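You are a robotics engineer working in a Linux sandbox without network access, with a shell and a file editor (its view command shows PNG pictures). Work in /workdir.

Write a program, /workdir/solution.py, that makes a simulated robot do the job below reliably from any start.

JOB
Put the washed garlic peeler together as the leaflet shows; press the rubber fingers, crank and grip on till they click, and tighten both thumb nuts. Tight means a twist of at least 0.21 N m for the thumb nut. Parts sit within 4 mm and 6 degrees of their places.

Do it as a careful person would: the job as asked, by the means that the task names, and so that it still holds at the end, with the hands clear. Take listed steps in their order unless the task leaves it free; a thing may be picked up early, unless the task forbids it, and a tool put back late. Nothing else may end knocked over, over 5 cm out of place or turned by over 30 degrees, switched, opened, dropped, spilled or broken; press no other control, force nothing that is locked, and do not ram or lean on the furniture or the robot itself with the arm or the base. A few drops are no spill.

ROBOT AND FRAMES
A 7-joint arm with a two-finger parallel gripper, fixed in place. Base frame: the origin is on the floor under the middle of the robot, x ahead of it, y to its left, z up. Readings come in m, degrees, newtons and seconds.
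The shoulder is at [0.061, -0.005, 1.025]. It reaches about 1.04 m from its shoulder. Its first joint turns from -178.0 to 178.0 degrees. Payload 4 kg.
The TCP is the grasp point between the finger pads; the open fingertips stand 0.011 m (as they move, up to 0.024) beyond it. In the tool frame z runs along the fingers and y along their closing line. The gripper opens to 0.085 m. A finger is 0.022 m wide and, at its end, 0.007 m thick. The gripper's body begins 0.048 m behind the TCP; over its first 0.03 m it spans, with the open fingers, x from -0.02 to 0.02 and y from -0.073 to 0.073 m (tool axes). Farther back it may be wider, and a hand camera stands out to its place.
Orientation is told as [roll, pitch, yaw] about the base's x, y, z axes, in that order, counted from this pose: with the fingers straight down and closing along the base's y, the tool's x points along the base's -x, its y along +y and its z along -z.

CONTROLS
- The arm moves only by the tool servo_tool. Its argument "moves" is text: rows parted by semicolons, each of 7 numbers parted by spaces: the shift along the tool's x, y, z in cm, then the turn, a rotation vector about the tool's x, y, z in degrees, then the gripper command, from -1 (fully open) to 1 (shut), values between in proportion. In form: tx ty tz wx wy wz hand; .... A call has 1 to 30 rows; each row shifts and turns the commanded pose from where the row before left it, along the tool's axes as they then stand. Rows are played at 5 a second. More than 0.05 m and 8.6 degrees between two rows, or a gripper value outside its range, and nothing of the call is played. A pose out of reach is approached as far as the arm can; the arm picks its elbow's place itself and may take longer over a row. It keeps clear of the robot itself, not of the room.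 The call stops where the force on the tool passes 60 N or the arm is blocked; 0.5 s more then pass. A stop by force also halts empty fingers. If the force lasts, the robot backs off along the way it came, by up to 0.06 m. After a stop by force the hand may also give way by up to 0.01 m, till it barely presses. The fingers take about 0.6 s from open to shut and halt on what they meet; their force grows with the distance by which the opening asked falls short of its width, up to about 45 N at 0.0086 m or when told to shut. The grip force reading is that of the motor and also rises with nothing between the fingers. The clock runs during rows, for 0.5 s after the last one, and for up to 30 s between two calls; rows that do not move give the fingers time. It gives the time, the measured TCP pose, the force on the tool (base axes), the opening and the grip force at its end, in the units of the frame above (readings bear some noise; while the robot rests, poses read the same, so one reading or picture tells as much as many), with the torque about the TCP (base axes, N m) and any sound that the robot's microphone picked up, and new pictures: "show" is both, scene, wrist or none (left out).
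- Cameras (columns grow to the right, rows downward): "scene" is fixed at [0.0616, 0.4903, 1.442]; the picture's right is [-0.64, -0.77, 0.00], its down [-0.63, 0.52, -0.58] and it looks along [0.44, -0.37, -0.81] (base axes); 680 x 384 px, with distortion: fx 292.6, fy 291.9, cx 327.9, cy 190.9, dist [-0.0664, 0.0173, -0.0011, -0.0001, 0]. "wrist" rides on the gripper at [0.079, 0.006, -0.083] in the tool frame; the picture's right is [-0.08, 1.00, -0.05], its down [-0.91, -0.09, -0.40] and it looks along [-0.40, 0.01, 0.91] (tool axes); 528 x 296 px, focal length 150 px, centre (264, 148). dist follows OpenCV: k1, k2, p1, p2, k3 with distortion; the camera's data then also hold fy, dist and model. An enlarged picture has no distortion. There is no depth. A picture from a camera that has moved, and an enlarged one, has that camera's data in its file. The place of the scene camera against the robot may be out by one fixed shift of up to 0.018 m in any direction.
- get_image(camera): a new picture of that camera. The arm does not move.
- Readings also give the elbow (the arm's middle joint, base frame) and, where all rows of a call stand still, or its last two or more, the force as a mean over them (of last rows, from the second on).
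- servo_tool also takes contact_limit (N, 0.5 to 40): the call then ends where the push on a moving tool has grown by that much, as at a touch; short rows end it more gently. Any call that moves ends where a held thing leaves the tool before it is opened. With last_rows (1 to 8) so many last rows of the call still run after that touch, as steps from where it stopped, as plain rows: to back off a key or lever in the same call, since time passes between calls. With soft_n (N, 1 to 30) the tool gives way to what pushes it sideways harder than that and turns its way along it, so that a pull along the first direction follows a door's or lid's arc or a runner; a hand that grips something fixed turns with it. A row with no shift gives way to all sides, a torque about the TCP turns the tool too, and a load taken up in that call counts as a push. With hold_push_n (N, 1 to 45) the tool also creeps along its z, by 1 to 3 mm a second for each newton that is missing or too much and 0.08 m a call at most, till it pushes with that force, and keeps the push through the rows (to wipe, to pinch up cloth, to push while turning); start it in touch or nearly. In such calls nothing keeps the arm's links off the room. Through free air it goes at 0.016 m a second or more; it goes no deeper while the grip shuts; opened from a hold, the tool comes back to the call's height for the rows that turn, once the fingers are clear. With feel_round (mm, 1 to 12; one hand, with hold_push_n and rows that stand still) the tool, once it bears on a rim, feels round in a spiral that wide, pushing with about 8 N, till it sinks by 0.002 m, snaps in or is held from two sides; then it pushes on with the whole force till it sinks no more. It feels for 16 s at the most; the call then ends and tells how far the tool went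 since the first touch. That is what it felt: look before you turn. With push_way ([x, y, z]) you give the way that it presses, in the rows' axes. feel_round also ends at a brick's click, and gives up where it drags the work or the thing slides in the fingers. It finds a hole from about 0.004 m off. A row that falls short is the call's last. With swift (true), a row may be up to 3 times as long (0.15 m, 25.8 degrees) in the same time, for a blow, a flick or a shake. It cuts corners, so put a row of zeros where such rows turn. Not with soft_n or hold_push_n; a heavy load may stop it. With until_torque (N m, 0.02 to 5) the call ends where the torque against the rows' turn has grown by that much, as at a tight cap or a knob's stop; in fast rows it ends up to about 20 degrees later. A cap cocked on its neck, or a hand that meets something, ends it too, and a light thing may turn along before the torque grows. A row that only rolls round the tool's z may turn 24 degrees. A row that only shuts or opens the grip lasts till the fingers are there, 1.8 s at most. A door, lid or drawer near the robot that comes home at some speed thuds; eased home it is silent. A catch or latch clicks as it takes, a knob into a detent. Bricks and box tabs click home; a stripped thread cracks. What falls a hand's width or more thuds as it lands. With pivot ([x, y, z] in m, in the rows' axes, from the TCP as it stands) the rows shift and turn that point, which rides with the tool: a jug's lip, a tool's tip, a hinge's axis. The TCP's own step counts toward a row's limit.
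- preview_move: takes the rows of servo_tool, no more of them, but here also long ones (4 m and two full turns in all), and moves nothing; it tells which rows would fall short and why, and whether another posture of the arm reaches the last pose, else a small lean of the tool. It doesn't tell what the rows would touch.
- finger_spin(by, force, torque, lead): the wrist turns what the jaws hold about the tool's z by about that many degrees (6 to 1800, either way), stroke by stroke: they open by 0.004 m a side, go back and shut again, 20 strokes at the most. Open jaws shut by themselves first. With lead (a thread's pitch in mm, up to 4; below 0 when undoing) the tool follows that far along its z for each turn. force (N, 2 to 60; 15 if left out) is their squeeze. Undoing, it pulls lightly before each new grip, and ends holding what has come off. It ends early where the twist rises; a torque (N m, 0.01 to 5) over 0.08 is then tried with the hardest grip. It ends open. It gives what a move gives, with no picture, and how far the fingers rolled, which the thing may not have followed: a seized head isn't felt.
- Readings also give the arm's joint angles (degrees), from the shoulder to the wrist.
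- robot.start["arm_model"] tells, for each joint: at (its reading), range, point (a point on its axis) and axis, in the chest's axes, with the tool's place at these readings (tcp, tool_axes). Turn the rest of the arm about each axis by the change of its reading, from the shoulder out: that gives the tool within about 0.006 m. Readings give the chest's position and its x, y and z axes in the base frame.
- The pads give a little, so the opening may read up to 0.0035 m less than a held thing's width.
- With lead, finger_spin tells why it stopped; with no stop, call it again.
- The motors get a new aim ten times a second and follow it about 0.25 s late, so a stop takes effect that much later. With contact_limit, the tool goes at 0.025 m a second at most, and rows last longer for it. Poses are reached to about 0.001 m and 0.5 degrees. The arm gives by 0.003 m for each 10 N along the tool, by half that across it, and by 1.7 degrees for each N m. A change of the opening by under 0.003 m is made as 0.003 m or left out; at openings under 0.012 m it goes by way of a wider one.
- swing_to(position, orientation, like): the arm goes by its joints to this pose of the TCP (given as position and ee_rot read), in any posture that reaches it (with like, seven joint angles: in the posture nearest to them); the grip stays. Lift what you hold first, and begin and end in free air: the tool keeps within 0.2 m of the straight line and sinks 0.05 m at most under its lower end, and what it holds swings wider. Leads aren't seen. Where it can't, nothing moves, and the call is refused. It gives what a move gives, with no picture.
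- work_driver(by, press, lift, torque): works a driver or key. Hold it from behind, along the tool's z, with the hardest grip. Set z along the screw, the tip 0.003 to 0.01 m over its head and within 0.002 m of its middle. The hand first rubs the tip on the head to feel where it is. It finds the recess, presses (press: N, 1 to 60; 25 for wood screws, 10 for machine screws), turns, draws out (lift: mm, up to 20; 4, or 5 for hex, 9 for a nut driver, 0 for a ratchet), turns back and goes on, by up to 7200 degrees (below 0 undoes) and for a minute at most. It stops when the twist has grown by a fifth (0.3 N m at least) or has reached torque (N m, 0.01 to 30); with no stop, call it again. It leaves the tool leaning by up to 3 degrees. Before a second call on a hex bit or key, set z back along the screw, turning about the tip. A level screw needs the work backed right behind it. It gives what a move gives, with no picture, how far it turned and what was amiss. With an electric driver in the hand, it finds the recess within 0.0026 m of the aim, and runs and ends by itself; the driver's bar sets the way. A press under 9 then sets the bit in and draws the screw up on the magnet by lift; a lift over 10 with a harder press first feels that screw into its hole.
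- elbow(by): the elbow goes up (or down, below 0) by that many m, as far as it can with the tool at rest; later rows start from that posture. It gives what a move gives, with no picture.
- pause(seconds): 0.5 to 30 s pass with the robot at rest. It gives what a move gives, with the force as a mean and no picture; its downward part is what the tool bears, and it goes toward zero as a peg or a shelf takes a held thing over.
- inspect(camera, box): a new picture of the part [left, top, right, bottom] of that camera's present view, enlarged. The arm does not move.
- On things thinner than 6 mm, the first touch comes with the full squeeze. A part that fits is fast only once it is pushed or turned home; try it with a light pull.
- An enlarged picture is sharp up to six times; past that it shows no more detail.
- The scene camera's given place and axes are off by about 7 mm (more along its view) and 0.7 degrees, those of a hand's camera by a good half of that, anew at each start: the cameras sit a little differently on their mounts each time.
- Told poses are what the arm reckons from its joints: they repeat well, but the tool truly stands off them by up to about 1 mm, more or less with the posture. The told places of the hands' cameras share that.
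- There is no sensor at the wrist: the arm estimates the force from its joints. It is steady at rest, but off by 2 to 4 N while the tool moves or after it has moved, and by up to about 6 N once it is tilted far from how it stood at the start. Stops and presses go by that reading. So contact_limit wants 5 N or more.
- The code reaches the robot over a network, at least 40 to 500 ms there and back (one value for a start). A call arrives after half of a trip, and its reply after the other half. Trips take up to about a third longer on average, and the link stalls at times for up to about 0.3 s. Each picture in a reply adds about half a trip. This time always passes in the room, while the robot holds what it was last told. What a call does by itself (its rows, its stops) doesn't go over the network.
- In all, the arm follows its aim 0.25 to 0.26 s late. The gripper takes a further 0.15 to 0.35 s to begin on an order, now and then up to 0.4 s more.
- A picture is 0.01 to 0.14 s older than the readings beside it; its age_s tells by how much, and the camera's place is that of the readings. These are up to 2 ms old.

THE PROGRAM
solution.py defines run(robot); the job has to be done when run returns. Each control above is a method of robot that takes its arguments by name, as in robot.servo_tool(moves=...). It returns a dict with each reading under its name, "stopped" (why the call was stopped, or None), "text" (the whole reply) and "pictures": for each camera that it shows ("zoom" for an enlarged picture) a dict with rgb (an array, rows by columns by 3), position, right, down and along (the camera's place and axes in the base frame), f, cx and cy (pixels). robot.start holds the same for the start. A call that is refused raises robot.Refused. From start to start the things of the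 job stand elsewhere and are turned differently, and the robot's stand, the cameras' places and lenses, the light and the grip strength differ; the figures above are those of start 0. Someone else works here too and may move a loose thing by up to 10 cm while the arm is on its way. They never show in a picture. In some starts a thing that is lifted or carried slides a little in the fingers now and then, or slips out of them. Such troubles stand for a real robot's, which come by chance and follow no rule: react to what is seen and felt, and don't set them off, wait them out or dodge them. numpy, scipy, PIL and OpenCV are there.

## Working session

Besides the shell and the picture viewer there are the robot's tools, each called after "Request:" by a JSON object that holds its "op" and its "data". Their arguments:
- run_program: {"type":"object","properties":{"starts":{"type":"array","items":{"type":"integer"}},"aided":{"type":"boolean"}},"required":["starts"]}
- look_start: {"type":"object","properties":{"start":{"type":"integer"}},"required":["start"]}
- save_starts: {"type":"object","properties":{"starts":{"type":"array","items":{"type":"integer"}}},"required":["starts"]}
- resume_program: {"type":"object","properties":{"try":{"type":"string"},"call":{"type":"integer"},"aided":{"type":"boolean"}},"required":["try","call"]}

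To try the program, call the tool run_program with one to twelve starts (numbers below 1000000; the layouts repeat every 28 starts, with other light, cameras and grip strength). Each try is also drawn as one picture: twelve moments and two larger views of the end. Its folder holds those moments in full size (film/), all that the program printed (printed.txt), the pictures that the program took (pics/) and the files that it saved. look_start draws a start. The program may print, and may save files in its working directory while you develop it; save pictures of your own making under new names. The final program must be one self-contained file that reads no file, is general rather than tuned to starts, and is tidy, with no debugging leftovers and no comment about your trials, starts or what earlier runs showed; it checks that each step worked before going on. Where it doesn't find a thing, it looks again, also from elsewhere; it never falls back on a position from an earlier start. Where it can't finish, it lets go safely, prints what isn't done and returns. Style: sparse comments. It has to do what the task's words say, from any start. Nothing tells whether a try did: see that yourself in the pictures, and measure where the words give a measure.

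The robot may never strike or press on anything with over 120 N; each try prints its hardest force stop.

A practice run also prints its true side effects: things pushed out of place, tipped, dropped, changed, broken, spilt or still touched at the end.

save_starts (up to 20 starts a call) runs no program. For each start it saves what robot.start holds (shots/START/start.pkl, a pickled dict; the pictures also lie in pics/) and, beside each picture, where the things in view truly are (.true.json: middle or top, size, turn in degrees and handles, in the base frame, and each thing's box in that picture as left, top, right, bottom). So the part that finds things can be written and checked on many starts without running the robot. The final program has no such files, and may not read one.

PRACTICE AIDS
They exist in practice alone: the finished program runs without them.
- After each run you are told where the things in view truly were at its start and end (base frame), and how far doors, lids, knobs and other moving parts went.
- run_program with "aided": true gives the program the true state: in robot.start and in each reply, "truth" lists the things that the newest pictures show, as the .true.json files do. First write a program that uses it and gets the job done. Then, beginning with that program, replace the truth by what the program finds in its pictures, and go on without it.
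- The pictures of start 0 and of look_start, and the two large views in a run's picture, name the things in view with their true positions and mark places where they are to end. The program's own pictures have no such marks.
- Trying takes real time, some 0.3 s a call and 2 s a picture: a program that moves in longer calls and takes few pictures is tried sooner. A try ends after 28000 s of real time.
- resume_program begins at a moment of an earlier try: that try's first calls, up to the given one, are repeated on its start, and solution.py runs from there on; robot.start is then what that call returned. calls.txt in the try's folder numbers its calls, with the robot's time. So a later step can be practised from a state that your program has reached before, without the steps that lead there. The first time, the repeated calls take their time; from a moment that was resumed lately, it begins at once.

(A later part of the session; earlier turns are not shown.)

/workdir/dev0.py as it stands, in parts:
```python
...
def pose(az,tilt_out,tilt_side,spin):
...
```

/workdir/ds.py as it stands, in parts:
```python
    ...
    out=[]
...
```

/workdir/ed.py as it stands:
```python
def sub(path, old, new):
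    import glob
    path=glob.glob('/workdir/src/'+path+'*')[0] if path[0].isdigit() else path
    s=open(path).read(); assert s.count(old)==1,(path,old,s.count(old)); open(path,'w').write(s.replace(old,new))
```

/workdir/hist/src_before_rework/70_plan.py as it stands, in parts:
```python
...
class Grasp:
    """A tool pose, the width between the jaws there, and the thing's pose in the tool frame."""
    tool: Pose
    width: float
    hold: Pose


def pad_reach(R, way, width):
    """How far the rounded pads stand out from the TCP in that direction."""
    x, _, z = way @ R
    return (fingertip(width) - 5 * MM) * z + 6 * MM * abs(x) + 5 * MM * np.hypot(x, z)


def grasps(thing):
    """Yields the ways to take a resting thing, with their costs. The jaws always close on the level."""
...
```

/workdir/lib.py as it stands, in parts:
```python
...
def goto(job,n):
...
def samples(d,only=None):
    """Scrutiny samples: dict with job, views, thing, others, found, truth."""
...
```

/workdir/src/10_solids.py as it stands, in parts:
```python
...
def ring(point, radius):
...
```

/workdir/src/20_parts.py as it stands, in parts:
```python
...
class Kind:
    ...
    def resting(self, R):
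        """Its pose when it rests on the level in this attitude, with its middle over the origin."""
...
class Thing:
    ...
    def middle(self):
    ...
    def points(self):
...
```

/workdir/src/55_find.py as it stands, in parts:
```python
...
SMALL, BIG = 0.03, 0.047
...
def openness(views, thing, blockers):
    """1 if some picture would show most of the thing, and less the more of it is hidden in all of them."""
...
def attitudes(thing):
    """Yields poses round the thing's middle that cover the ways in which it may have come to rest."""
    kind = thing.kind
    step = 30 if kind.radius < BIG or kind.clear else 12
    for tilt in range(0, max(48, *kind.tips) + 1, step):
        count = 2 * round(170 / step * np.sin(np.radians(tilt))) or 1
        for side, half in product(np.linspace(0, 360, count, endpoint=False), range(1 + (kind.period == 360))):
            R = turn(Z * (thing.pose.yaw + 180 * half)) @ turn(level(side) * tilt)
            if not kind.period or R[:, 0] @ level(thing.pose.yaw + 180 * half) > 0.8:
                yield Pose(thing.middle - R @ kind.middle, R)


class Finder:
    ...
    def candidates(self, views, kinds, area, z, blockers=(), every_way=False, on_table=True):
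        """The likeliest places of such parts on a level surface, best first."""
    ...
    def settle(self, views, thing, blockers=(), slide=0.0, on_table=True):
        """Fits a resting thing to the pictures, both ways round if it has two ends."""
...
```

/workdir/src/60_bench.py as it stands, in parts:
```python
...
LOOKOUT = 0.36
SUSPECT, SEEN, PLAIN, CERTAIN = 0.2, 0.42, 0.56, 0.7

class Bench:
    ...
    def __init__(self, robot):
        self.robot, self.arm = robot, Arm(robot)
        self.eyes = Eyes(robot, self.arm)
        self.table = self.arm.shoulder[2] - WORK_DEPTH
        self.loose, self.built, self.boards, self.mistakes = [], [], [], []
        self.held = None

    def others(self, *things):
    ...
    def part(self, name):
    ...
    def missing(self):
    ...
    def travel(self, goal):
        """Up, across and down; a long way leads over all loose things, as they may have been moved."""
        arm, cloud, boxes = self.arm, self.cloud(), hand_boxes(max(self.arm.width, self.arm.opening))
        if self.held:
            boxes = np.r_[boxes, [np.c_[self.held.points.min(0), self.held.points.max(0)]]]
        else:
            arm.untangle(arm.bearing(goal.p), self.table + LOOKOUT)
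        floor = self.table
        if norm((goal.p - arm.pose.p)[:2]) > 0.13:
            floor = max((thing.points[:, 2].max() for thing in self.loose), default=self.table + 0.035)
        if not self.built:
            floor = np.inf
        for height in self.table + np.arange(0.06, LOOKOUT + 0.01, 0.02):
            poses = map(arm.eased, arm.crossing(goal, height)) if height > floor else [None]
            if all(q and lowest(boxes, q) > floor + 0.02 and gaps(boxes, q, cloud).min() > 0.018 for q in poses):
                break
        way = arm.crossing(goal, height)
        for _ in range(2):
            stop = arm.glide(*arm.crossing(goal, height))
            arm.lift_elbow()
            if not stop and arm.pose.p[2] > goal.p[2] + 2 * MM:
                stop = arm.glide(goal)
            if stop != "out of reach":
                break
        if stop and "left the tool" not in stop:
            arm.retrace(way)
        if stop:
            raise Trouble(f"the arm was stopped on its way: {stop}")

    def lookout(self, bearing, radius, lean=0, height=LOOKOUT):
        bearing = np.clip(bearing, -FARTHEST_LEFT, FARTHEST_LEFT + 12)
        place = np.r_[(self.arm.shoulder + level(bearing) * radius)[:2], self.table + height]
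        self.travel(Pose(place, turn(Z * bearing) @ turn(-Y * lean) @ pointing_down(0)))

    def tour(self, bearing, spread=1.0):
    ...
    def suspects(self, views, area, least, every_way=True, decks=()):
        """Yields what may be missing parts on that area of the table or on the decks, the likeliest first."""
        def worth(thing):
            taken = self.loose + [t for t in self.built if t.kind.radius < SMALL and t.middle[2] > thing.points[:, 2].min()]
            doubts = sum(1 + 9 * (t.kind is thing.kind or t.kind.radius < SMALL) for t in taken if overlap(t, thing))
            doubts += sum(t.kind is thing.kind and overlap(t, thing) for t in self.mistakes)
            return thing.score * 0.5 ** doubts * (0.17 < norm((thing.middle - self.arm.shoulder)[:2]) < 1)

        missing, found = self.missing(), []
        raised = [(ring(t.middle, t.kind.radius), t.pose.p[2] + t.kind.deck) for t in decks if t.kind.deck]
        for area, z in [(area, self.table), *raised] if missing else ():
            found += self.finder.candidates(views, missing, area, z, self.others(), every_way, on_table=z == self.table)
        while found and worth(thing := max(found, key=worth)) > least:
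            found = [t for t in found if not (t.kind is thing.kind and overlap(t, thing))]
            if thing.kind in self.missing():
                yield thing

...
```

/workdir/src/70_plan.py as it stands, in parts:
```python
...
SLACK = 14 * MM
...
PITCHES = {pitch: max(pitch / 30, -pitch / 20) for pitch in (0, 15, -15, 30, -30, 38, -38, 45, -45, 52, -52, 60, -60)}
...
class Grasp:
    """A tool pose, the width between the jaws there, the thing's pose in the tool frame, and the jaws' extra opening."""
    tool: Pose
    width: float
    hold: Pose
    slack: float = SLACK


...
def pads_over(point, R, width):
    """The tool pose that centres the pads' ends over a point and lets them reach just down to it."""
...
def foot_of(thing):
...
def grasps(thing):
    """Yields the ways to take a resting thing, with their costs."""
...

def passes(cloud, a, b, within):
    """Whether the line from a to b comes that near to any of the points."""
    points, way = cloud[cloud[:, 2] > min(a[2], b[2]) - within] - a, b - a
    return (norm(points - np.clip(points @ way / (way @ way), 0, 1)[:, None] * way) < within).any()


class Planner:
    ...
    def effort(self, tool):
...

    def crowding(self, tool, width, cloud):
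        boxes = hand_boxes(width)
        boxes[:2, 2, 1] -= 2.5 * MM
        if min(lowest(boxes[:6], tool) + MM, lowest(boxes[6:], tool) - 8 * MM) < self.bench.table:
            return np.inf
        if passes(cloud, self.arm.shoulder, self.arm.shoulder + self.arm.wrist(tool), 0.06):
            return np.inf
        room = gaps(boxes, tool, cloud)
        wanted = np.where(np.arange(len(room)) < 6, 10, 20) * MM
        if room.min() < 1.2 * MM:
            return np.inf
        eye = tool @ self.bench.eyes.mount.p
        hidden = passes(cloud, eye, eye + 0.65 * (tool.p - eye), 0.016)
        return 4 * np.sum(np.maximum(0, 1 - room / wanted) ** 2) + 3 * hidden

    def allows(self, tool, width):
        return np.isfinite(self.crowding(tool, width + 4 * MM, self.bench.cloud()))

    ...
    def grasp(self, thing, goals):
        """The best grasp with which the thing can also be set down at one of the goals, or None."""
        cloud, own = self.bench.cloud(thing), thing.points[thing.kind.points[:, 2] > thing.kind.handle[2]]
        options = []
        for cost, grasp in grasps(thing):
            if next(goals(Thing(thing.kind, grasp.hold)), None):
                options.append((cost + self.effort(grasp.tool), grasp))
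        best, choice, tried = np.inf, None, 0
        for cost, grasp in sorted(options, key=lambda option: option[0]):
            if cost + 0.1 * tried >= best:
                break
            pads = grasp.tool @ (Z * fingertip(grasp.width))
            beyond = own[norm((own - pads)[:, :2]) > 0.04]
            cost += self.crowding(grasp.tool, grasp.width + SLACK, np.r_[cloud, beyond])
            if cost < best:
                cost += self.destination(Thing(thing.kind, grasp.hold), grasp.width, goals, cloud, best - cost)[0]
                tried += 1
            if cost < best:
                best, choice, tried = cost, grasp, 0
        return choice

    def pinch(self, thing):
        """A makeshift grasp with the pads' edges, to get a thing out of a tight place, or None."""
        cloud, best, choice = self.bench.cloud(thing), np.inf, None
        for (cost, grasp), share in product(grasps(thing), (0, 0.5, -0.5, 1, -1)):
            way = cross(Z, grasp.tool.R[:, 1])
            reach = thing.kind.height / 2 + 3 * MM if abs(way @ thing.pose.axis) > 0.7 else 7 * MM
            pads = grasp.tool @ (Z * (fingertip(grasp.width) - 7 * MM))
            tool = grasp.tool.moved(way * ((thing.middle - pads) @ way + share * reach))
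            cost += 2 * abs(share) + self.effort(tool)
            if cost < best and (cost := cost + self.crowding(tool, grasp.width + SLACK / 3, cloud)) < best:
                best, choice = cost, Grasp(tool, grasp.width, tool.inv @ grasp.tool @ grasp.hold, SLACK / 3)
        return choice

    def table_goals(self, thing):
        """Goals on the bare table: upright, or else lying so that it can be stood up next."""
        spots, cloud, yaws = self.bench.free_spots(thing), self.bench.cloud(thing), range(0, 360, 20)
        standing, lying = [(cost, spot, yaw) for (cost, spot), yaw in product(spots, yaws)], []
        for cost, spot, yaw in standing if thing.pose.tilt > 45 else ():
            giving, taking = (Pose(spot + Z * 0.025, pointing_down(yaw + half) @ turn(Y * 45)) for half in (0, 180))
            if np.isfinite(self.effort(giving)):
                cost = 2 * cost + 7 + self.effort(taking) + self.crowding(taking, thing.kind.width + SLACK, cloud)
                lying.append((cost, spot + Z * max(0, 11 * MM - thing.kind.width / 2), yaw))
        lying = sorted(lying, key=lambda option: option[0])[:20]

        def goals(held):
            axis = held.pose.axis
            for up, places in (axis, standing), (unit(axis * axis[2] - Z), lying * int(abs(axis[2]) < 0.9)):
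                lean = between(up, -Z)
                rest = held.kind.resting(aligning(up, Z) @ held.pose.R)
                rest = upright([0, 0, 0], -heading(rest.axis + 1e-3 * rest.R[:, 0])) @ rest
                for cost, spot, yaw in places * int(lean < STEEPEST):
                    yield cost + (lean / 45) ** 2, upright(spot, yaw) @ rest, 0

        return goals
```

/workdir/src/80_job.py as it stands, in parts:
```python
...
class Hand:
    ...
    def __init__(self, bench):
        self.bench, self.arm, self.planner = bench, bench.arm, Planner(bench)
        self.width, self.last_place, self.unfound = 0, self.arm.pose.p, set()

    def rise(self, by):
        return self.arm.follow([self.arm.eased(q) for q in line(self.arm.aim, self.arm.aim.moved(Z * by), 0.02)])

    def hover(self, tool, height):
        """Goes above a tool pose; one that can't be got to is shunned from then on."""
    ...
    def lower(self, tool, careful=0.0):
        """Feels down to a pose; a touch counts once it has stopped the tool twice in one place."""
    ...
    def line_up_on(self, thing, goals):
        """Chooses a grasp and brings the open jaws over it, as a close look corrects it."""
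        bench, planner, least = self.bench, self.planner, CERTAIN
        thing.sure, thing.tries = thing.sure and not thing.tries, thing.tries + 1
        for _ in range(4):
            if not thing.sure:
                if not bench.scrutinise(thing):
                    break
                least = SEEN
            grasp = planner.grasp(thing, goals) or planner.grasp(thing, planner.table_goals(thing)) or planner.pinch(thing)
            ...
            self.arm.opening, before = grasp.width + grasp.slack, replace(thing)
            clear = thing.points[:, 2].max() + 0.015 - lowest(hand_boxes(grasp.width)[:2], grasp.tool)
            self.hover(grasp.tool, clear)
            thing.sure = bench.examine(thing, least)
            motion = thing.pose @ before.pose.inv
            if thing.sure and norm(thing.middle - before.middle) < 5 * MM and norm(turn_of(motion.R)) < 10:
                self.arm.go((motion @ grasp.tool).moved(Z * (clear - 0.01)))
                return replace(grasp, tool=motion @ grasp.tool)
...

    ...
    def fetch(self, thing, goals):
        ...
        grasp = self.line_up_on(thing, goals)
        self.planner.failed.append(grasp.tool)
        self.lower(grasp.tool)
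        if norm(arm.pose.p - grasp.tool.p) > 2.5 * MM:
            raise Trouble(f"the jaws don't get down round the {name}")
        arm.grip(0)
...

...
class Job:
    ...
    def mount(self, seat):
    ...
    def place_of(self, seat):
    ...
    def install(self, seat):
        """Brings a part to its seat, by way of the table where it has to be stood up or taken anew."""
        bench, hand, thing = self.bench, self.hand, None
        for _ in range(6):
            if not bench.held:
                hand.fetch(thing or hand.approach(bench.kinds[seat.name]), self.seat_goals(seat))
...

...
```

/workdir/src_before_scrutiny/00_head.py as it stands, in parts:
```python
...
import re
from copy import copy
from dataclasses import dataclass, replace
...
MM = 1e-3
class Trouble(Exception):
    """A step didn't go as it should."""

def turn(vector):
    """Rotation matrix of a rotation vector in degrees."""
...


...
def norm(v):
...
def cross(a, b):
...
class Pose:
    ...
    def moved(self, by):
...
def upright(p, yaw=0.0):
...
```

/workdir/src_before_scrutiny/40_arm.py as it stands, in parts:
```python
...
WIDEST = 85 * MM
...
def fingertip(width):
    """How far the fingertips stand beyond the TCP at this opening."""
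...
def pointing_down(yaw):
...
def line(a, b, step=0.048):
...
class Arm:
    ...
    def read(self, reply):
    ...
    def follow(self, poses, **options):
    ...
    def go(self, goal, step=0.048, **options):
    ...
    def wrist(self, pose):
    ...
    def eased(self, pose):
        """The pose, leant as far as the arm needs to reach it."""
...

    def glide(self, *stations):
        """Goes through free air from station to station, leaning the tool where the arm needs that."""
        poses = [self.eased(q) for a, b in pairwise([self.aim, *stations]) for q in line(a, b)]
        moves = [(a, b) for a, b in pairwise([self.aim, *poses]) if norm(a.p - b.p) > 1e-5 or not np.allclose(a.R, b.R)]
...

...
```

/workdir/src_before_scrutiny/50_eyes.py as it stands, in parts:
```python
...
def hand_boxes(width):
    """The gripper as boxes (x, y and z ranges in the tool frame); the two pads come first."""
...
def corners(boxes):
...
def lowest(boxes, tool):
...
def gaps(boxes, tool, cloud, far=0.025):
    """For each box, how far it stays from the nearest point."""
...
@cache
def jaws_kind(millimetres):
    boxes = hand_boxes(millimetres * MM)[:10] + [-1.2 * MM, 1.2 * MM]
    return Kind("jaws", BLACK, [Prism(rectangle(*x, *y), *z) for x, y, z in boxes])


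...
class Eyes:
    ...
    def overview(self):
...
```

View /workdir/v/m.png

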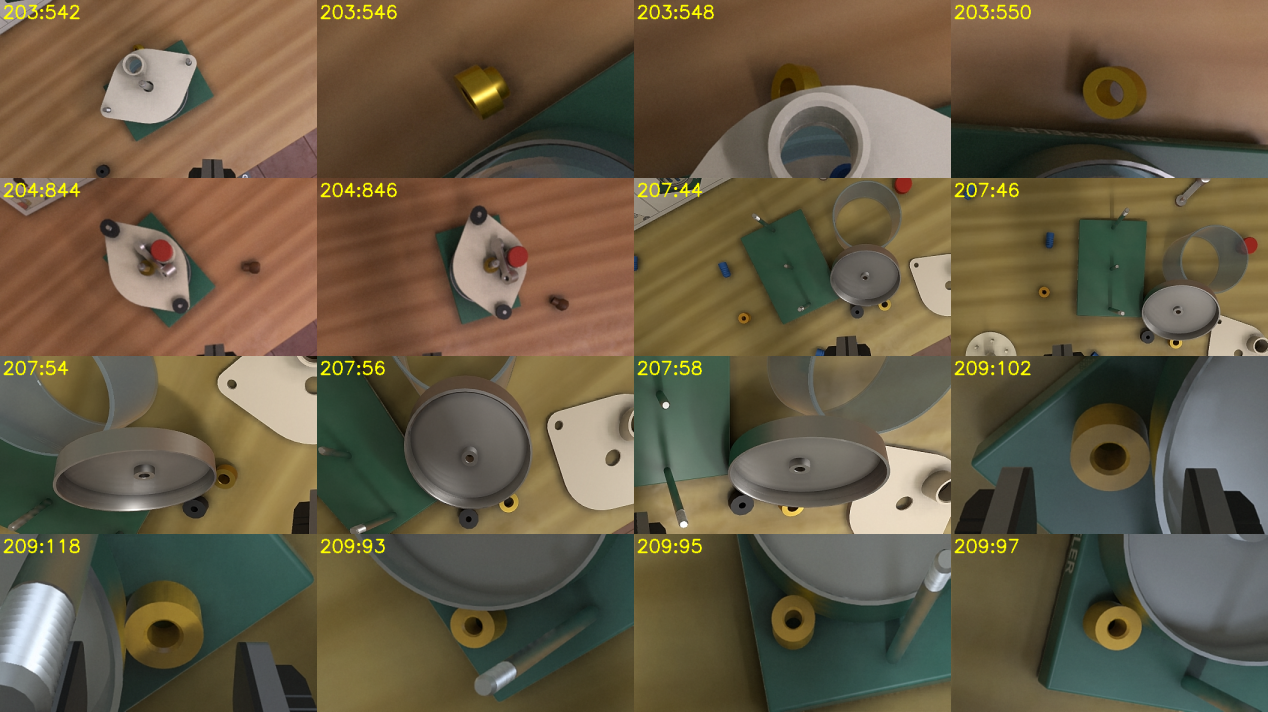

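```bash
cd /workdir && export OMP_NUM_THREADS=1 && cp -r src src_030 && cat > t_204.py <<'E'
from lib import *
d='runs/030_start204';s=next(samples(d,[852]));job=s['job'];b=job.bench
V=[]
for n in 844,846: goto(job,n);V.append(b.eyes.overview())
k=b.kinds['crank'];b.loose=[t for t in b.loose if t.kind is not k];lid=b.part('lid');T=np.array([.516,-.235,.853])
print([ (u['name'],u['centre'],u['tilt'],u['yaw']) for c in b.robot.rec[840:900] for u in c[2].get('truth') or [] if u['name']=='crank'][:1],lid.pose.p[2]+lid.kind.deck)
for dz in 0,.008,.016:
    c=b.finder.candidates(V,[k],ring(lid.middle,lid.kind.radius),lid.pose.p[2]+lid.kind.deck+dz,b.others(),True,False)
    print(dz,[(i,((t.middle-T)/MM).round().tolist(),round(t.pose.tilt),round(t.pose.yaw),round(float(t.score),2),round(float(openness(V,t,b.others())),2)) for i,t in enumerate(c) if norm(t.middle-T)<.03 or i<3])
E
python t_204.py; python slips.py 2>/dev/null | tail -30
```

```text
Traceback (most recent call last):
  File "/workdir/t_204.py", line 5, in <module>
    k=b.kinds['crank'];b.loose=[t for t in b.loose if t.kind is not k];lid=b.part('lid');T=np.array([.516,-.235,.853])
                                                                           ~~~~~~^^^^^^^
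  File "sol", line 1123, in part
StopIteration
```

```bash
cd /workdir && export OMP_NUM_THREADS=1 && sed -i "s/s=next(samples(d,\[852\]));job=s\['job'\]/job=job_at(d,846)/" t_204.py && python t_204.py; cat slips.py | head -30
```

```text
[] 0.8393336527295051
0 [(0, [-46.0, -11.0, -4.0], 0, -32, 0.26, 1.0), (1, [-42.0, 61.0, -4.0], 0, -141, 0.24, 1.0), (2, [45.0, -11.0, -4.0], 0, 43, 0.23, 0.85), (10, [-2.0, -1.0, -3.0], 90, 11, 0.13, 1.0)]
0.008 [(0, [-58.0, 46.0, 5.0], 90, 45, 0.28, 1.0), (1, [60.0, 5.0, 4.0], 0, -133, 0.24, 1.0), (2, [-37.0, 67.0, 5.0], 90, 44, 0.22, 1.0), (9, [-3.0, -1.0, 5.0], 90, 17, 0.17, 1.0)]
0.016 [(0, [-53.0, 44.0, 13.0], 90, 33, 0.21, 1.0), (1, [-58.0, 8.0, 12.0], 0, -32, 0.2, 1.0), (2, [51.0, 40.0, 12.0], 0, 148, 0.19, 1.0), (15, [-15.0, 21.0, 13.0], 90, 61, 0.09, 1.0)]
import re,glob,sys
for f in sorted(glob.glob('runs/%s/log.txt'%sys.argv[1])):
    L=open(f).read().split('\n'); name=None; nf=0
    for i,l in enumerate(L):
        m=re.search(r'check_hold (\w+)',l)
        if m: name=m[1]
        if ' fetch ' in l: nf+=1; t0=float(l.split()[1]); at=[x for x in L[:i] if 'examine' in x][-1].split('examine ')[1]
        if 'TROUBLE' in l and ('left the tool' in l or 'slipped' in l or "come up" in l):
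            nxt=[x for x in L[i:] if 'examine '+name in x or 'candidates' in x][:1]
            print(f[5:-8],name,'fetch#',nf,'dt %.1f'%(float(l.split()[1])-t0),at,'->',re.search(r'z\d+',L[i-1]) and re.search(r'z\d+',L[i-1])[0],nxt and nxt[0][28:66])
```

```bash
cd /workdir && python lg.py 030_start210 0-1300 'rotor|drum|INJECT|lay_aside|TROUBLE|mount' | grep -v "candidates\|sight rotor\|mount finger\|take_stock" | cut -c1-125 | head -60; python slips.py '02[0-69]_*' | cut -c1-150
```

```text
51 mount pan cpu 11 TRUE skin pan [0.3 -0.5 0.1] tilt 0 ======
70 INJECTED DROP w0.0
71 TROUBLE the held thing left the tool
148 mount collar cpu 33 TRUE thrust collar [0.1 -0. 0.4] tilt 0 ======
152 examine rotor[251 379 790] tilt0 s0.87
156 check_hold rotor change [-0.6 -0.3 0.] [0.2 -0.3 0.] score 0.80 w 11.2
157 fetch rotor w 11.2/11.5
157 INJECTED DROP w0.0
158 TROUBLE the held thing left the tool
175 scrutinise True rotor[402 257 800] tilt13 s0.86 TRUE [0 1 1] tilt 13
235 examine rotor[402 257 800] tilt13 s0.86
239 TROUBLE the jaws don't get down round the rotor
248 scrutinise True rotor[402 257 800] tilt13 s0.87 TRUE [0 1 1] tilt 13
251 examine rotor[402 257 800] tilt13 s0.88
255 check_hold rotor change [0.4 -0.3 -0.2] [0.3 -0.1 -0.1] score 0.85 w 11.6
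256 fetch rotor w 11.6/11.5
261 check_hold rotor* change [0. 0. 0.] [0. 0. 0.] score 1.09 w 11.6
266 mount rotor cpu 107 TRUE rotor [0.1 -0.3 0.5] tilt 0 ======
300 TROUBLE stopped in row 5: the held thing left the tool; the commanded pose is now the measured one
589 examine drum[727 258 775] tilt0 s0.86
593 check_hold drum change [-0.8 -0.6 0.2] [-0. -0.1 -0.] score 0.85 w 4.1
594 fetch drum w 4.1/3.1
594 INJECTED DROP w0.0
595 TROUBLE the held thing left the tool
606 scrutinise False drum[519 320 795] tilt17 s0.34 TRUE [342 -98 -20] tilt 180
612 scrutinise False drum[494 320 777] tilt5 s0.15 TRUE [367 -98 -2] tilt 180
630 scrutinise True drum[861 222 775] tilt0 s0.88 TRUE [0 0 0] tilt 180
647 examine drum[861 222 774] tilt0 s0.92
651 check_hold drum change [-0.6 -1.5 -1.8] [1.1 -0.7 0.] score 0.91 w 4.1
652 fetch drum w 4.1/3.1
652 INJECTED DROP w0.0
654 TROUBLE the held thing left the tool
665 scrutinise True drum[648 186 775] tilt0 s0.90 TRUE [0 0 0] tilt 180
670 examine drum[648 186 774] tilt0 s0.89
674 check_hold drum change [-0.4 0.4 0.2] [0. -0.1 -0.] score 0.86 w 3.6
675 fetch drum w 3.6/3.1
675 INJECTED DROP w0.0
676 TROUBLE the held thing left the tool
687 scrutinise True drum[614 191 782] tilt7 s0.87 TRUE [0 0 0] tilt 173
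692 examine drum[614 191 780] tilt7 s0.87
696 check_hold drum change [0.5 -0.4 0.1] [0.2 0.4 -0.] score 0.83 w 4.1
697 fetch drum w 4.1/3.1
702 check_hold drum* change [0. 0. 0.] [0. 0. 0.] score 1.09 w 4.1
708 mount drum cpu 222 TRUE peeler drum [0.2 -0. 0.8] tilt 180 ======
730 mount lid cpu 223 TRUE peeler lid [-0.1 -0.6 1.4] tilt 0 ======
772 mount bush cpu 225 TRUE brass bush [0.6 0. 0.8] tilt 0 ======
795 INJECTED DROP w0.0
796 TROUBLE the held thing left the tool
849 mount stopper cpu 239 TRUE feed stopper [0.9 0.9 0.6] tilt 0 ======
896 mount nut cpu 246 TRUE thumb nut [-0. -0. -4.5] tilt 0 ======
907 INJECTED DROP w0.0
908 TROUBLE the held thing left the tool
929 INJECTED DROP w0.0
930 TROUBLE the held thing left the tool
966 INJECTED DROP w0.0
967 TROUBLE the held thing left the tool
1009 INJECTED DROP w0.0
1010 TROUBLE the held thing left the tool
1032 TROUBLE stopped in row 5: the held thing left the tool; the commanded pose is now the measured one
1053 INJECTED DROP w0.0
025_start156 finger fetch# 11 dt 3.8 finger[408  97 753] tilt90 s0.91 -> z826 finger[452  94 753] tilt90 s0.89, fing
025_start160 finger fetch# 23 dt 2.2 finger[672 598 746] tilt90 s0.90 -> z940 finger[728 651 746] tilt90 s0.93, fing
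025_start162 finger fetch# 22 dt 1.6 finger[632 227 755] tilt0 s0.98 -> z799 finger[654 227 747] tilt90 s0.85, fing
025_start162 finger fetch# 32 dt 3.4 finger[301 363 754] tilt0 s0.98 -> z799 finger[302 362 754] tilt0 s0.95, finge
025_start163 collar fetch# 2 dt 2.6 collar[359 -14 748] tilt0 s0.56 -> z922 collar[ 388 -102  753] tilt90 s0.72, c
025_start163 crank fetch# 25 dt 23.5 crank[ 735 -323  752] tilt0 s0.92 -> z794 crank[ 562 -247  752] tilt0 s0.82, cra
025_start164 lid fetch# 19 dt 1.5 lid[577  85 754] tilt0 s0.97 -> z940 lid[564  59 754] tilt0 s0.96, lid[580 
025_start164 bush fetch# 21 dt 0.7 bush[ 558 -112  751] tilt0 s0.93 -> z805 bush[ 562 -117  751] tilt0 s0.79, bush
026_start160 lid fetch# 20 dt 1.6 lid[382  20 750] tilt0 s0.96 -> z979 lid[267  26 751] tilt0 s0.94, lid[307 
026_start165 finger fetch# 10 dt 1.8 finger[ 662 -147  752] tilt90 s0.92 -> z824 finger[662 -65 759] tilt0 s0.97, finge
026_start166 finger fetch# 17 dt 2.4 finger[333 462 754] tilt0 s0.98 -> z939 finger[366 443 753] tilt0 s0.96, finge
026_start166 drum fetch# 19 dt 1.9 drum[628 146 775] tilt0 s0.83 -> z1031 drum[686 206 776] tilt0 s0.75, drum[78
026_start166 bush fetch# 22 dt 3.2 bush[436 629 747] tilt0 s0.94 -> z959 bush[326 382 751] tilt90 s0.70, bush[3
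026_start167 lid fetch# 18 dt 1.4 lid[525 191 749] tilt0 s0.87 -> z900 lid[529 206 749] tilt0 s0.95, lid[479 
026_start167 bush fetch# 20 dt 1.9 bush[105 569 745] tilt0 s0.89 -> z937 bush[147 541 745] tilt180 s0.84, bush[
026_start167 bush fetch# 22 dt 1.6 bush[166 548 749] tilt90 s0.91 -> z954 bush[181 547 745] tilt0 s0.86, bush[18
026_start172 pan fetch# 1 dt 1.9 pan[ 380 -557  744] tilt0 s0.86 -> z913 pan[ 396 -494  744] tilt0 s0.85, pan[ 
026_start172 nut fetch# 25 dt 2.3 nut[293  69 740] tilt0 s0.79 -> z933 nut[415  24 740] tilt180 s0.77, nut[41
026_start172 nut fetch# 26 dt 2.0 nut[414  24 737] tilt0 s0.80 -> z845 nut[419  11 740] tilt0 s0.78, nut[419 
029_start192 finger fetch# 16 dt 7.2 finger[558 194 750] tilt90 s0.91 -> z822 finger[463 159 750] tilt90 s0.87, fing
029_start196 finger fetch# 5 dt 4.9 finger[369 443 744] tilt90 s0.91 -> z815 finger[392 465 744] tilt90 s0.90, fing
029_start196 finger fetch# 19 dt 2.8 finger[488 145 751] tilt0 s0.98 -> z901 finger[491 209 751] tilt0 s0.96, finge
029_start196 lid fetch# 22 dt 1.9 lid[629 102 746] tilt0 s0.82 -> z918 lid[636 109 748] tilt0 s0.95, lid[530 
```

```bash
cd /workdir && export OMP_NUM_THREADS=1 && python - <<'E'
from ed import sub
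sub('50','''@cache
def jaws_kind''','''def roofed(boxes, tool, cloud):
    """Whether one of the points is in the way when the boxes come straight down to this pose."""
    for box in boxes:
        reach = tool @ corners([box])
        near = cloud[cloud[:, 2] > reach[:, 2].min()]
        for k in 0, 1:
            near = near[(near[:, k] > reach[:, k].min()) & (near[:, k] < reach[:, k].max())]
        t = ((tool.inv @ near)[..., None] - box) / (tool.R[2][:, None] + 1e-9)
        if np.any(t.max(2).min(1) > np.maximum(0, t.min(2).max(1))):
            return True
    return False


@cache
def jaws_kind''')

sub('40','''    def glide(self, *stations):
        """Goes through free air from station to station, leaning the tool where the arm needs that."""
        poses = [self.eased(q) for a, b in pairwise([self.aim, *stations]) for q in line(a, b)]''','''    def glide(self, *stations, step=0.048):
        """Goes through free air from station to station, leaning the tool where the arm needs that."""
        poses = [self.eased(q) for a, b in pairwise([self.aim, *stations]) for q in line(a, b, step)]''')
sub('60','stop = arm.glide(goal)','stop = arm.glide(goal, step=0.02)')
sub('60','''        self.travel(Pose(place, turn(Z * bearing) @ turn(-Y * lean) @ pointing_down(0)))
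''','''        tool, cloud = Pose(place, turn(Z * bearing) @ turn(-Y * lean) @ pointing_down(0)), self.cloud()
        while roofed(hand_boxes(WIDEST) + [-0.02, 0.02], self.arm.eased(tool), cloud):
            tool = tool.moved(Z * 0.02)
        with suppress(OutOfReach):
            self.travel(tool)
''')
sub('60','''            raise Trouble(f"the arm was stopped on its way: {stop}")''','''            raise (OutOfReach if stop == "out of reach" else Trouble)(f"the arm was stopped on its way: {stop}")''')
sub('00','''def turn(vector):''','''class OutOfReach(Trouble):
    """The arm can't get to a pose."""


def turn(vector):''')
sub('00','from copy import copy','from contextlib import suppress\nfrom copy import copy')

s=open('src/70_plan.py').read()
a=s.index('    def crowding(');b=s.index('    def allows(')
s=s[:a]+'''    def room(self, tool, width, cloud, from_above=True):
        """How far each part of the hand stays from the points, or None if it can't get there."""
        boxes = hand_boxes(width)
        boxes[:2, 2, 1] -= 2.5 * MM
        if min(lowest(boxes[:6], tool) + MM, lowest(boxes[6:], tool) - 8 * MM) < self.bench.table:
            return None
        if passes(cloud, self.arm.shoulder, self.arm.shoulder + self.arm.wrist(tool), 0.06):
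            return None
        room = gaps(boxes, tool, cloud)
        return None if room.min() < 1.2 * MM or from_above and roofed(boxes + [-0.6 * MM, 0.6 * MM], tool, cloud) else room

    def crowding(self, tool, width, cloud, from_above=True):
        room = self.room(tool, width, cloud, from_above)
        if room is None:
            return np.inf
        wanted = np.where(np.arange(len(room)) < 6, 10, 20) * MM
        eye = tool @ self.bench.eyes.mount.p
        hidden = passes(cloud, eye, eye + 0.65 * (tool.p - eye), 0.016)
        return 4 * np.sum(np.maximum(0, 1 - room / wanted) ** 2) + 3 * hidden

    def access(self, grasp, cloud):
        """The cost of getting the open jaws round a thing, where they can close on it alone."""
        cost = self.crowding(grasp.tool, grasp.width + grasp.slack, cloud, from_above=not grasp.run_in)
        if np.isfinite(cost):
            ends = (grasp.tool, grasp.width + MM, False), (grasp.entry, grasp.width + grasp.slack, True)
            if any(self.room(tool, width, cloud, above) is None for tool, width, above in ends[:1 + bool(grasp.run_in)]):
                return np.inf
        return cost

'''+s[b:]
a=s.index('    def pinch(');b=s.index('    def table_goals(')
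s=s[:a]+'''    def pinch(self, thing):
        """The best makeshift grasp that gets a thing out of a tight place, or None."""
        cloud, best, choice = self.bench.cloud(thing), np.inf, None
        options = [(cost + self.effort(grasp.tool), grasp) for cost, grasp in makeshift_grasps(thing)]
        for cost, grasp in sorted(options, key=lambda option: option[0]):
            if cost < best and (cost := cost + self.access(grasp, cloud)) < best:
                best, choice = cost, grasp
        return choice

'''+s[b:]
open('src/70_plan.py','w').write(s)
sub('70','cost += self.crowding(grasp.tool, grasp.width + SLACK, np.r_[cloud, beyond])','cost += self.access(grasp, np.r_[cloud, beyond])')
sub('70','''    """A tool pose, the width between the jaws there, the thing's pose in the tool frame, and the jaws' extra opening."""
    tool: Pose
    width: float
    hold: Pose
    slack: float = SLACK
''','''    """A tool pose, the width between the jaws there, and the thing's pose in the tool frame.

    The jaws are opened wider by `slack`; they come down from above and go the last `run_in` along the fingers."""
    tool: Pose
    width: float
    hold: Pose
    slack: float = SLACK
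    run_in: float = 0

    @property
    def entry(self):
        return self.tool.moved(-self.tool.axis * self.run_in)
''')
sub('70','''def passes(cloud''','''def makeshift_grasps(thing):
    """The usual grasps and, for a small tipped thing, any across it; also with the pads' edges, and from aslant."""
    options = list(grasps(thing))
    for (pitch, cost), yaw in product(PITCHES.items(), range(0, 360, 20)) if thing.lying and thing.kind.radius < SMALL else ():
        R = pointing_down(yaw) @ turn(Y * pitch)
        across = (thing.points - thing.middle) @ R[:, 1]
        tool = pads_over(foot_of(thing) + R[:, 1] * (across.max() + across.min()) / 2, R, np.ptp(across))
        options.append((cost + 6, Grasp(tool, np.ptp(across), tool.inv @ thing.pose)))
    for (cost, grasp), share, run_in in product(options, (0, 0.5, -0.5, 1, -1), (0, 0.045)):
        way = cross(Z, grasp.tool.R[:, 1])
        reach = thing.kind.height / 2 + 3 * MM if abs(way @ thing.pose.axis) > 0.7 else 7 * MM
        pads = grasp.tool @ (Z * (fingertip(grasp.width) - 7 * MM))
        tool = grasp.tool.moved(way * ((thing.middle - pads) @ way + share * reach))
        if not run_in or tool.tilt < 155:
            yield (cost + 2 * abs(share) + 3 * bool(run_in),
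                   Grasp(tool, grasp.width, tool.inv @ grasp.tool @ grasp.hold, SLACK / 3, run_in))


def passes(cloud''')

sub('80','''            clear = thing.points[:, 2].max() + 0.015 - lowest(hand_boxes(grasp.width)[:2], grasp.tool)
            self.hover(grasp.tool, clear)
''','''            clear = max(0.01, thing.points[:, 2].max() + 0.015 - lowest(hand_boxes(grasp.width)[:2], grasp.entry))
            self.hover(grasp.entry, clear)
''')
sub('80','self.arm.go((motion @ grasp.tool).moved(','self.arm.go((motion @ grasp.entry).moved(')
sub('80','''        self.planner.failed.append(grasp.tool)
        self.lower(grasp.tool)
''','''        self.planner.failed.append(grasp.tool)
        self.way_out = [grasp.entry] * bool(grasp.run_in)
        self.lower(grasp.tool)
''')
sub('80','''        return self.arm.follow([self.arm.eased(q) for q in line(self.arm.aim, self.arm.aim.moved(Z * by), 0.02)])''','''        if self.way_out:
            self.arm.go(self.way_out.pop(), 0.01)
        return self.arm.follow([self.arm.eased(q) for q in line(self.arm.aim, self.arm.aim.moved(Z * by), 0.02)])''')
sub('80','self.width, self.last_place, self.unfound = 0, self.arm.pose.p, set()','self.width, self.last_place, self.unfound, self.way_out = 0, self.arm.pose.p, set(), []')

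sub('55','''                yield Pose(thing.middle - R @ kind.middle, R)''','''                yield kind.resting(R).moved(np.r_[thing.middle[:2], bottom])''')
sub('55','''    """Yields poses round the thing's middle that cover the ways in which it may have come to rest."""
    kind = thing.kind
''','''    """Yields poses in the thing's place that cover the ways in which it may have come to rest."""
    kind, bottom = thing.kind, thing.points[:, 2].min()
''')
sub('60','SUSPECT, SEEN, PLAIN, CERTAIN = 0.2,','SUSPECT, SEEN, PLAIN, CERTAIN = 0.12,')
sub('60','''            found += self.finder.candidates(views, missing, area, z, self.others(), every_way, on_table=z == self.table)
''','''            found += self.finder.candidates(views, missing, area, z, others, every_way, on_table=z == self.table)
        found += [self.finder.settle(views, t, others, 4 * MM, on_table=False) for t in self.due if decks and t.kind in missing]
        for thing in found if decks else ():
            thing.score *= thing.score > least and openness(views, thing, others) ** 2
''')
sub('60','missing, found = self.missing(), []','missing, others, found = self.missing(), self.others(), []')
sub('60','self.loose, self.built, self.boards, self.mistakes = [], [], [], []','self.loose, self.built, self.boards, self.mistakes, self.due = [], [], [], [], []')
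sub('60','''on that area of the table or on the decks, the likeliest first."""''','''on that area of the table, on the decks or on their seat; the likeliest first."""''')
sub('80','''        bench, hand, thing = self.bench, self.hand, None
''','''        bench, hand, thing = self.bench, self.hand, None
        bench.due = [Thing(bench.kinds[seat.name], upright(self.place_of(seat), bench.part(seat.parent).pose.yaw))]
''')
E
cat t_plan.py | head -50; cat t_scr.py
```

```text
from ds import *
for f in sorted(glob.glob('src/[0-9]*.py')): exec(compile(open(f).read(),f,'exec'))
CAL=pickle.load(open('cal2.pkl','rb'));FO=pickle.load(open('found.pkl','rb'));LE=pickle.load(open('leaf.pkl','rb'))
for d in [RUNS[int(k)] for k in sys.argv[1:]] or RUNS:
    class R: start=pickle.load(open(d+'/data.pkl','rb'))
    job=Job(R);b=job.bench;Ep,ER,bp,bR,s=CAL[d];b.scale=s;b.table=bp[2];b.kinds=make_kinds(s);b.built=[Thing(b.kinds['base'],Pose(bp,bR))]
    b.loose=[Thing(b.kinds[n],Pose(p,Rm),sc) for n,p,Rm,sc in FO[d] if sc>.42]
    if not d.endswith('113'): b.boards=[Thing(leaflet_kind(LE[d][0]),Pose(*LE[d][1:]))]
    b.known_table=cv2.convexHull(np.float32([t.middle[:2] for t in b.loose+b.built]));t0=time.time();out=''
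    for seat in STEPS:
        ts=[t for t in b.loose if t.kind.name==seat.name];out+=' '+seat.name[:2]+':';goal=None
        if ts:
            t=ts[0]
            for k in range(4):
                g=job.planner.grasp(t,job.seat_goals(seat)) or job.planner.grasp(t,job.planner.table_goals(t));b.loose.remove(t)
                if not g: out+='NONE(r%.2f)'%norm((t.middle-job.arm.shoulder)[:2]);break
                b.held=Thing(t.kind,g.hold);job.held_width=g.width;out+='%d'%round(180-g.tool.tilt)
                c,goal=job.planner.destination(b.held,g.width,job.seat_goals(seat),b.cloud())
                if goal: out+='(%.0f)'%c;break
                goal=job.best_goal(job.planner.table_goals(t));t=Thing(t.kind,goal);b.loose.append(t);out+='_' if t.lying else '^'
        b.built.append(Thing(b.kinds[seat.name],goal if goal and goal.p[2]>b.table+.01 else upright(job.place_of(seat),b.built[0].pose.yaw)))
    print(d[-3:],'%.0fs'%(time.time()-t0),out,flush=True)
from lib import *
for d in sorted(glob.glob('runs/'+sys.argv[1]))[int(sys.argv[2])::2]:
    if not os.path.exists(d+'/samples.pkl'): continue
    ok=[];fa=[];T=[]
    for s in samples(d):
        u=s['truth'];b=s['job'].bench;near=u and norm(u['centre']-s['thing'].middle)<.04
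        if not near and s['score']<.25: continue
        t0=time.time();t=b.finder.resolve(s['views'],s['thing'],s['others'],b.table);T.append(time.time()-t0)
        if near and norm(u['centre']-t.middle)<4*MM and abs(t.pose.tilt-u['tilt'])<6: ok.append(t.score)
        elif near or abs(t.score-s['score'])>.1 and t.score>.4 or .45<t.score<.68: print(d[-3:],s['n'],t.kind.name,'tilt %.0f s %.2f->%.2f'%(t.pose.tilt,s['score'],t.score),near and (((u['centre']-t.middle)/MM).round(),u['tilt']))
    print(d[-3:],'ok',len(ok),'min %.2f'%min(ok+[1]),'cpu %.1f %.1f'%(np.mean(T),max(T)))
```

```bash
cd /workdir && ls && wc -l src/* devtail.py && cat build.sh
```

```text
__pycache__
build.sh
cal.pkl
cal2.pkl
col.pkl
dev0.py
devtail.py
ds.py
e1.py
ed.py
ends.pkl
exp1.py
exp2.py
exp3.py
exp4.py
exp5.py
exp6.py
exp_lib.py
found.pkl
gfit.py
hist
hold0.pkl
hold1.pkl
jj.py
lastpic.py
leaf.pkl
lg.py
lib.py
lib0.py
mk_end.py
mont.py
pics
rc.py
runs
shots
slips.py
solution.py
sp.py
sp2.py
src
src_030
src_before_scrutiny
st.py
start0
sv.py
t_204.py
t_b.py
t_cal.py
t_cal2.py
t_click.py
t_col.py
t_elbow.py
t_end.py
t_end2.py
t_end3.py
t_ex.py
t_far.py
t_far2.py
t_find.py
t_flip.py
t_hold.py
t_hold2.py
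t_hold3.py
t_label.py
t_leaf.py
t_nut.py
t_pad.py
t_plan.py
t_prev.py
t_res.py
t_res2.py
t_resc.py
t_resc2.py
t_rot.py
t_scr.py
t_shape.py
t_slide.py
v
   110 src/00_head.py
   121 src/10_solids.py
   134 src/20_parts.py
   206 src/30_view.py
   176 src/40_arm.py
   152 src/50_eyes.py
   217 src/55_find.py
   256 src/60_bench.py
   207 src/70_plan.py
   524 src/80_job.py
   166 devtail.py
  2269 total
#!/bin/sh
# ./build.sh [final]
cd /workdir; cat src/[0-9]*.py > solution.py; [ "$1" = final ] || cat devtail.py >> solution.py
python -m py_compile solution.py && mkdir -p hist && cp solution.py hist/$(date +%d_%H%M%S).py
```

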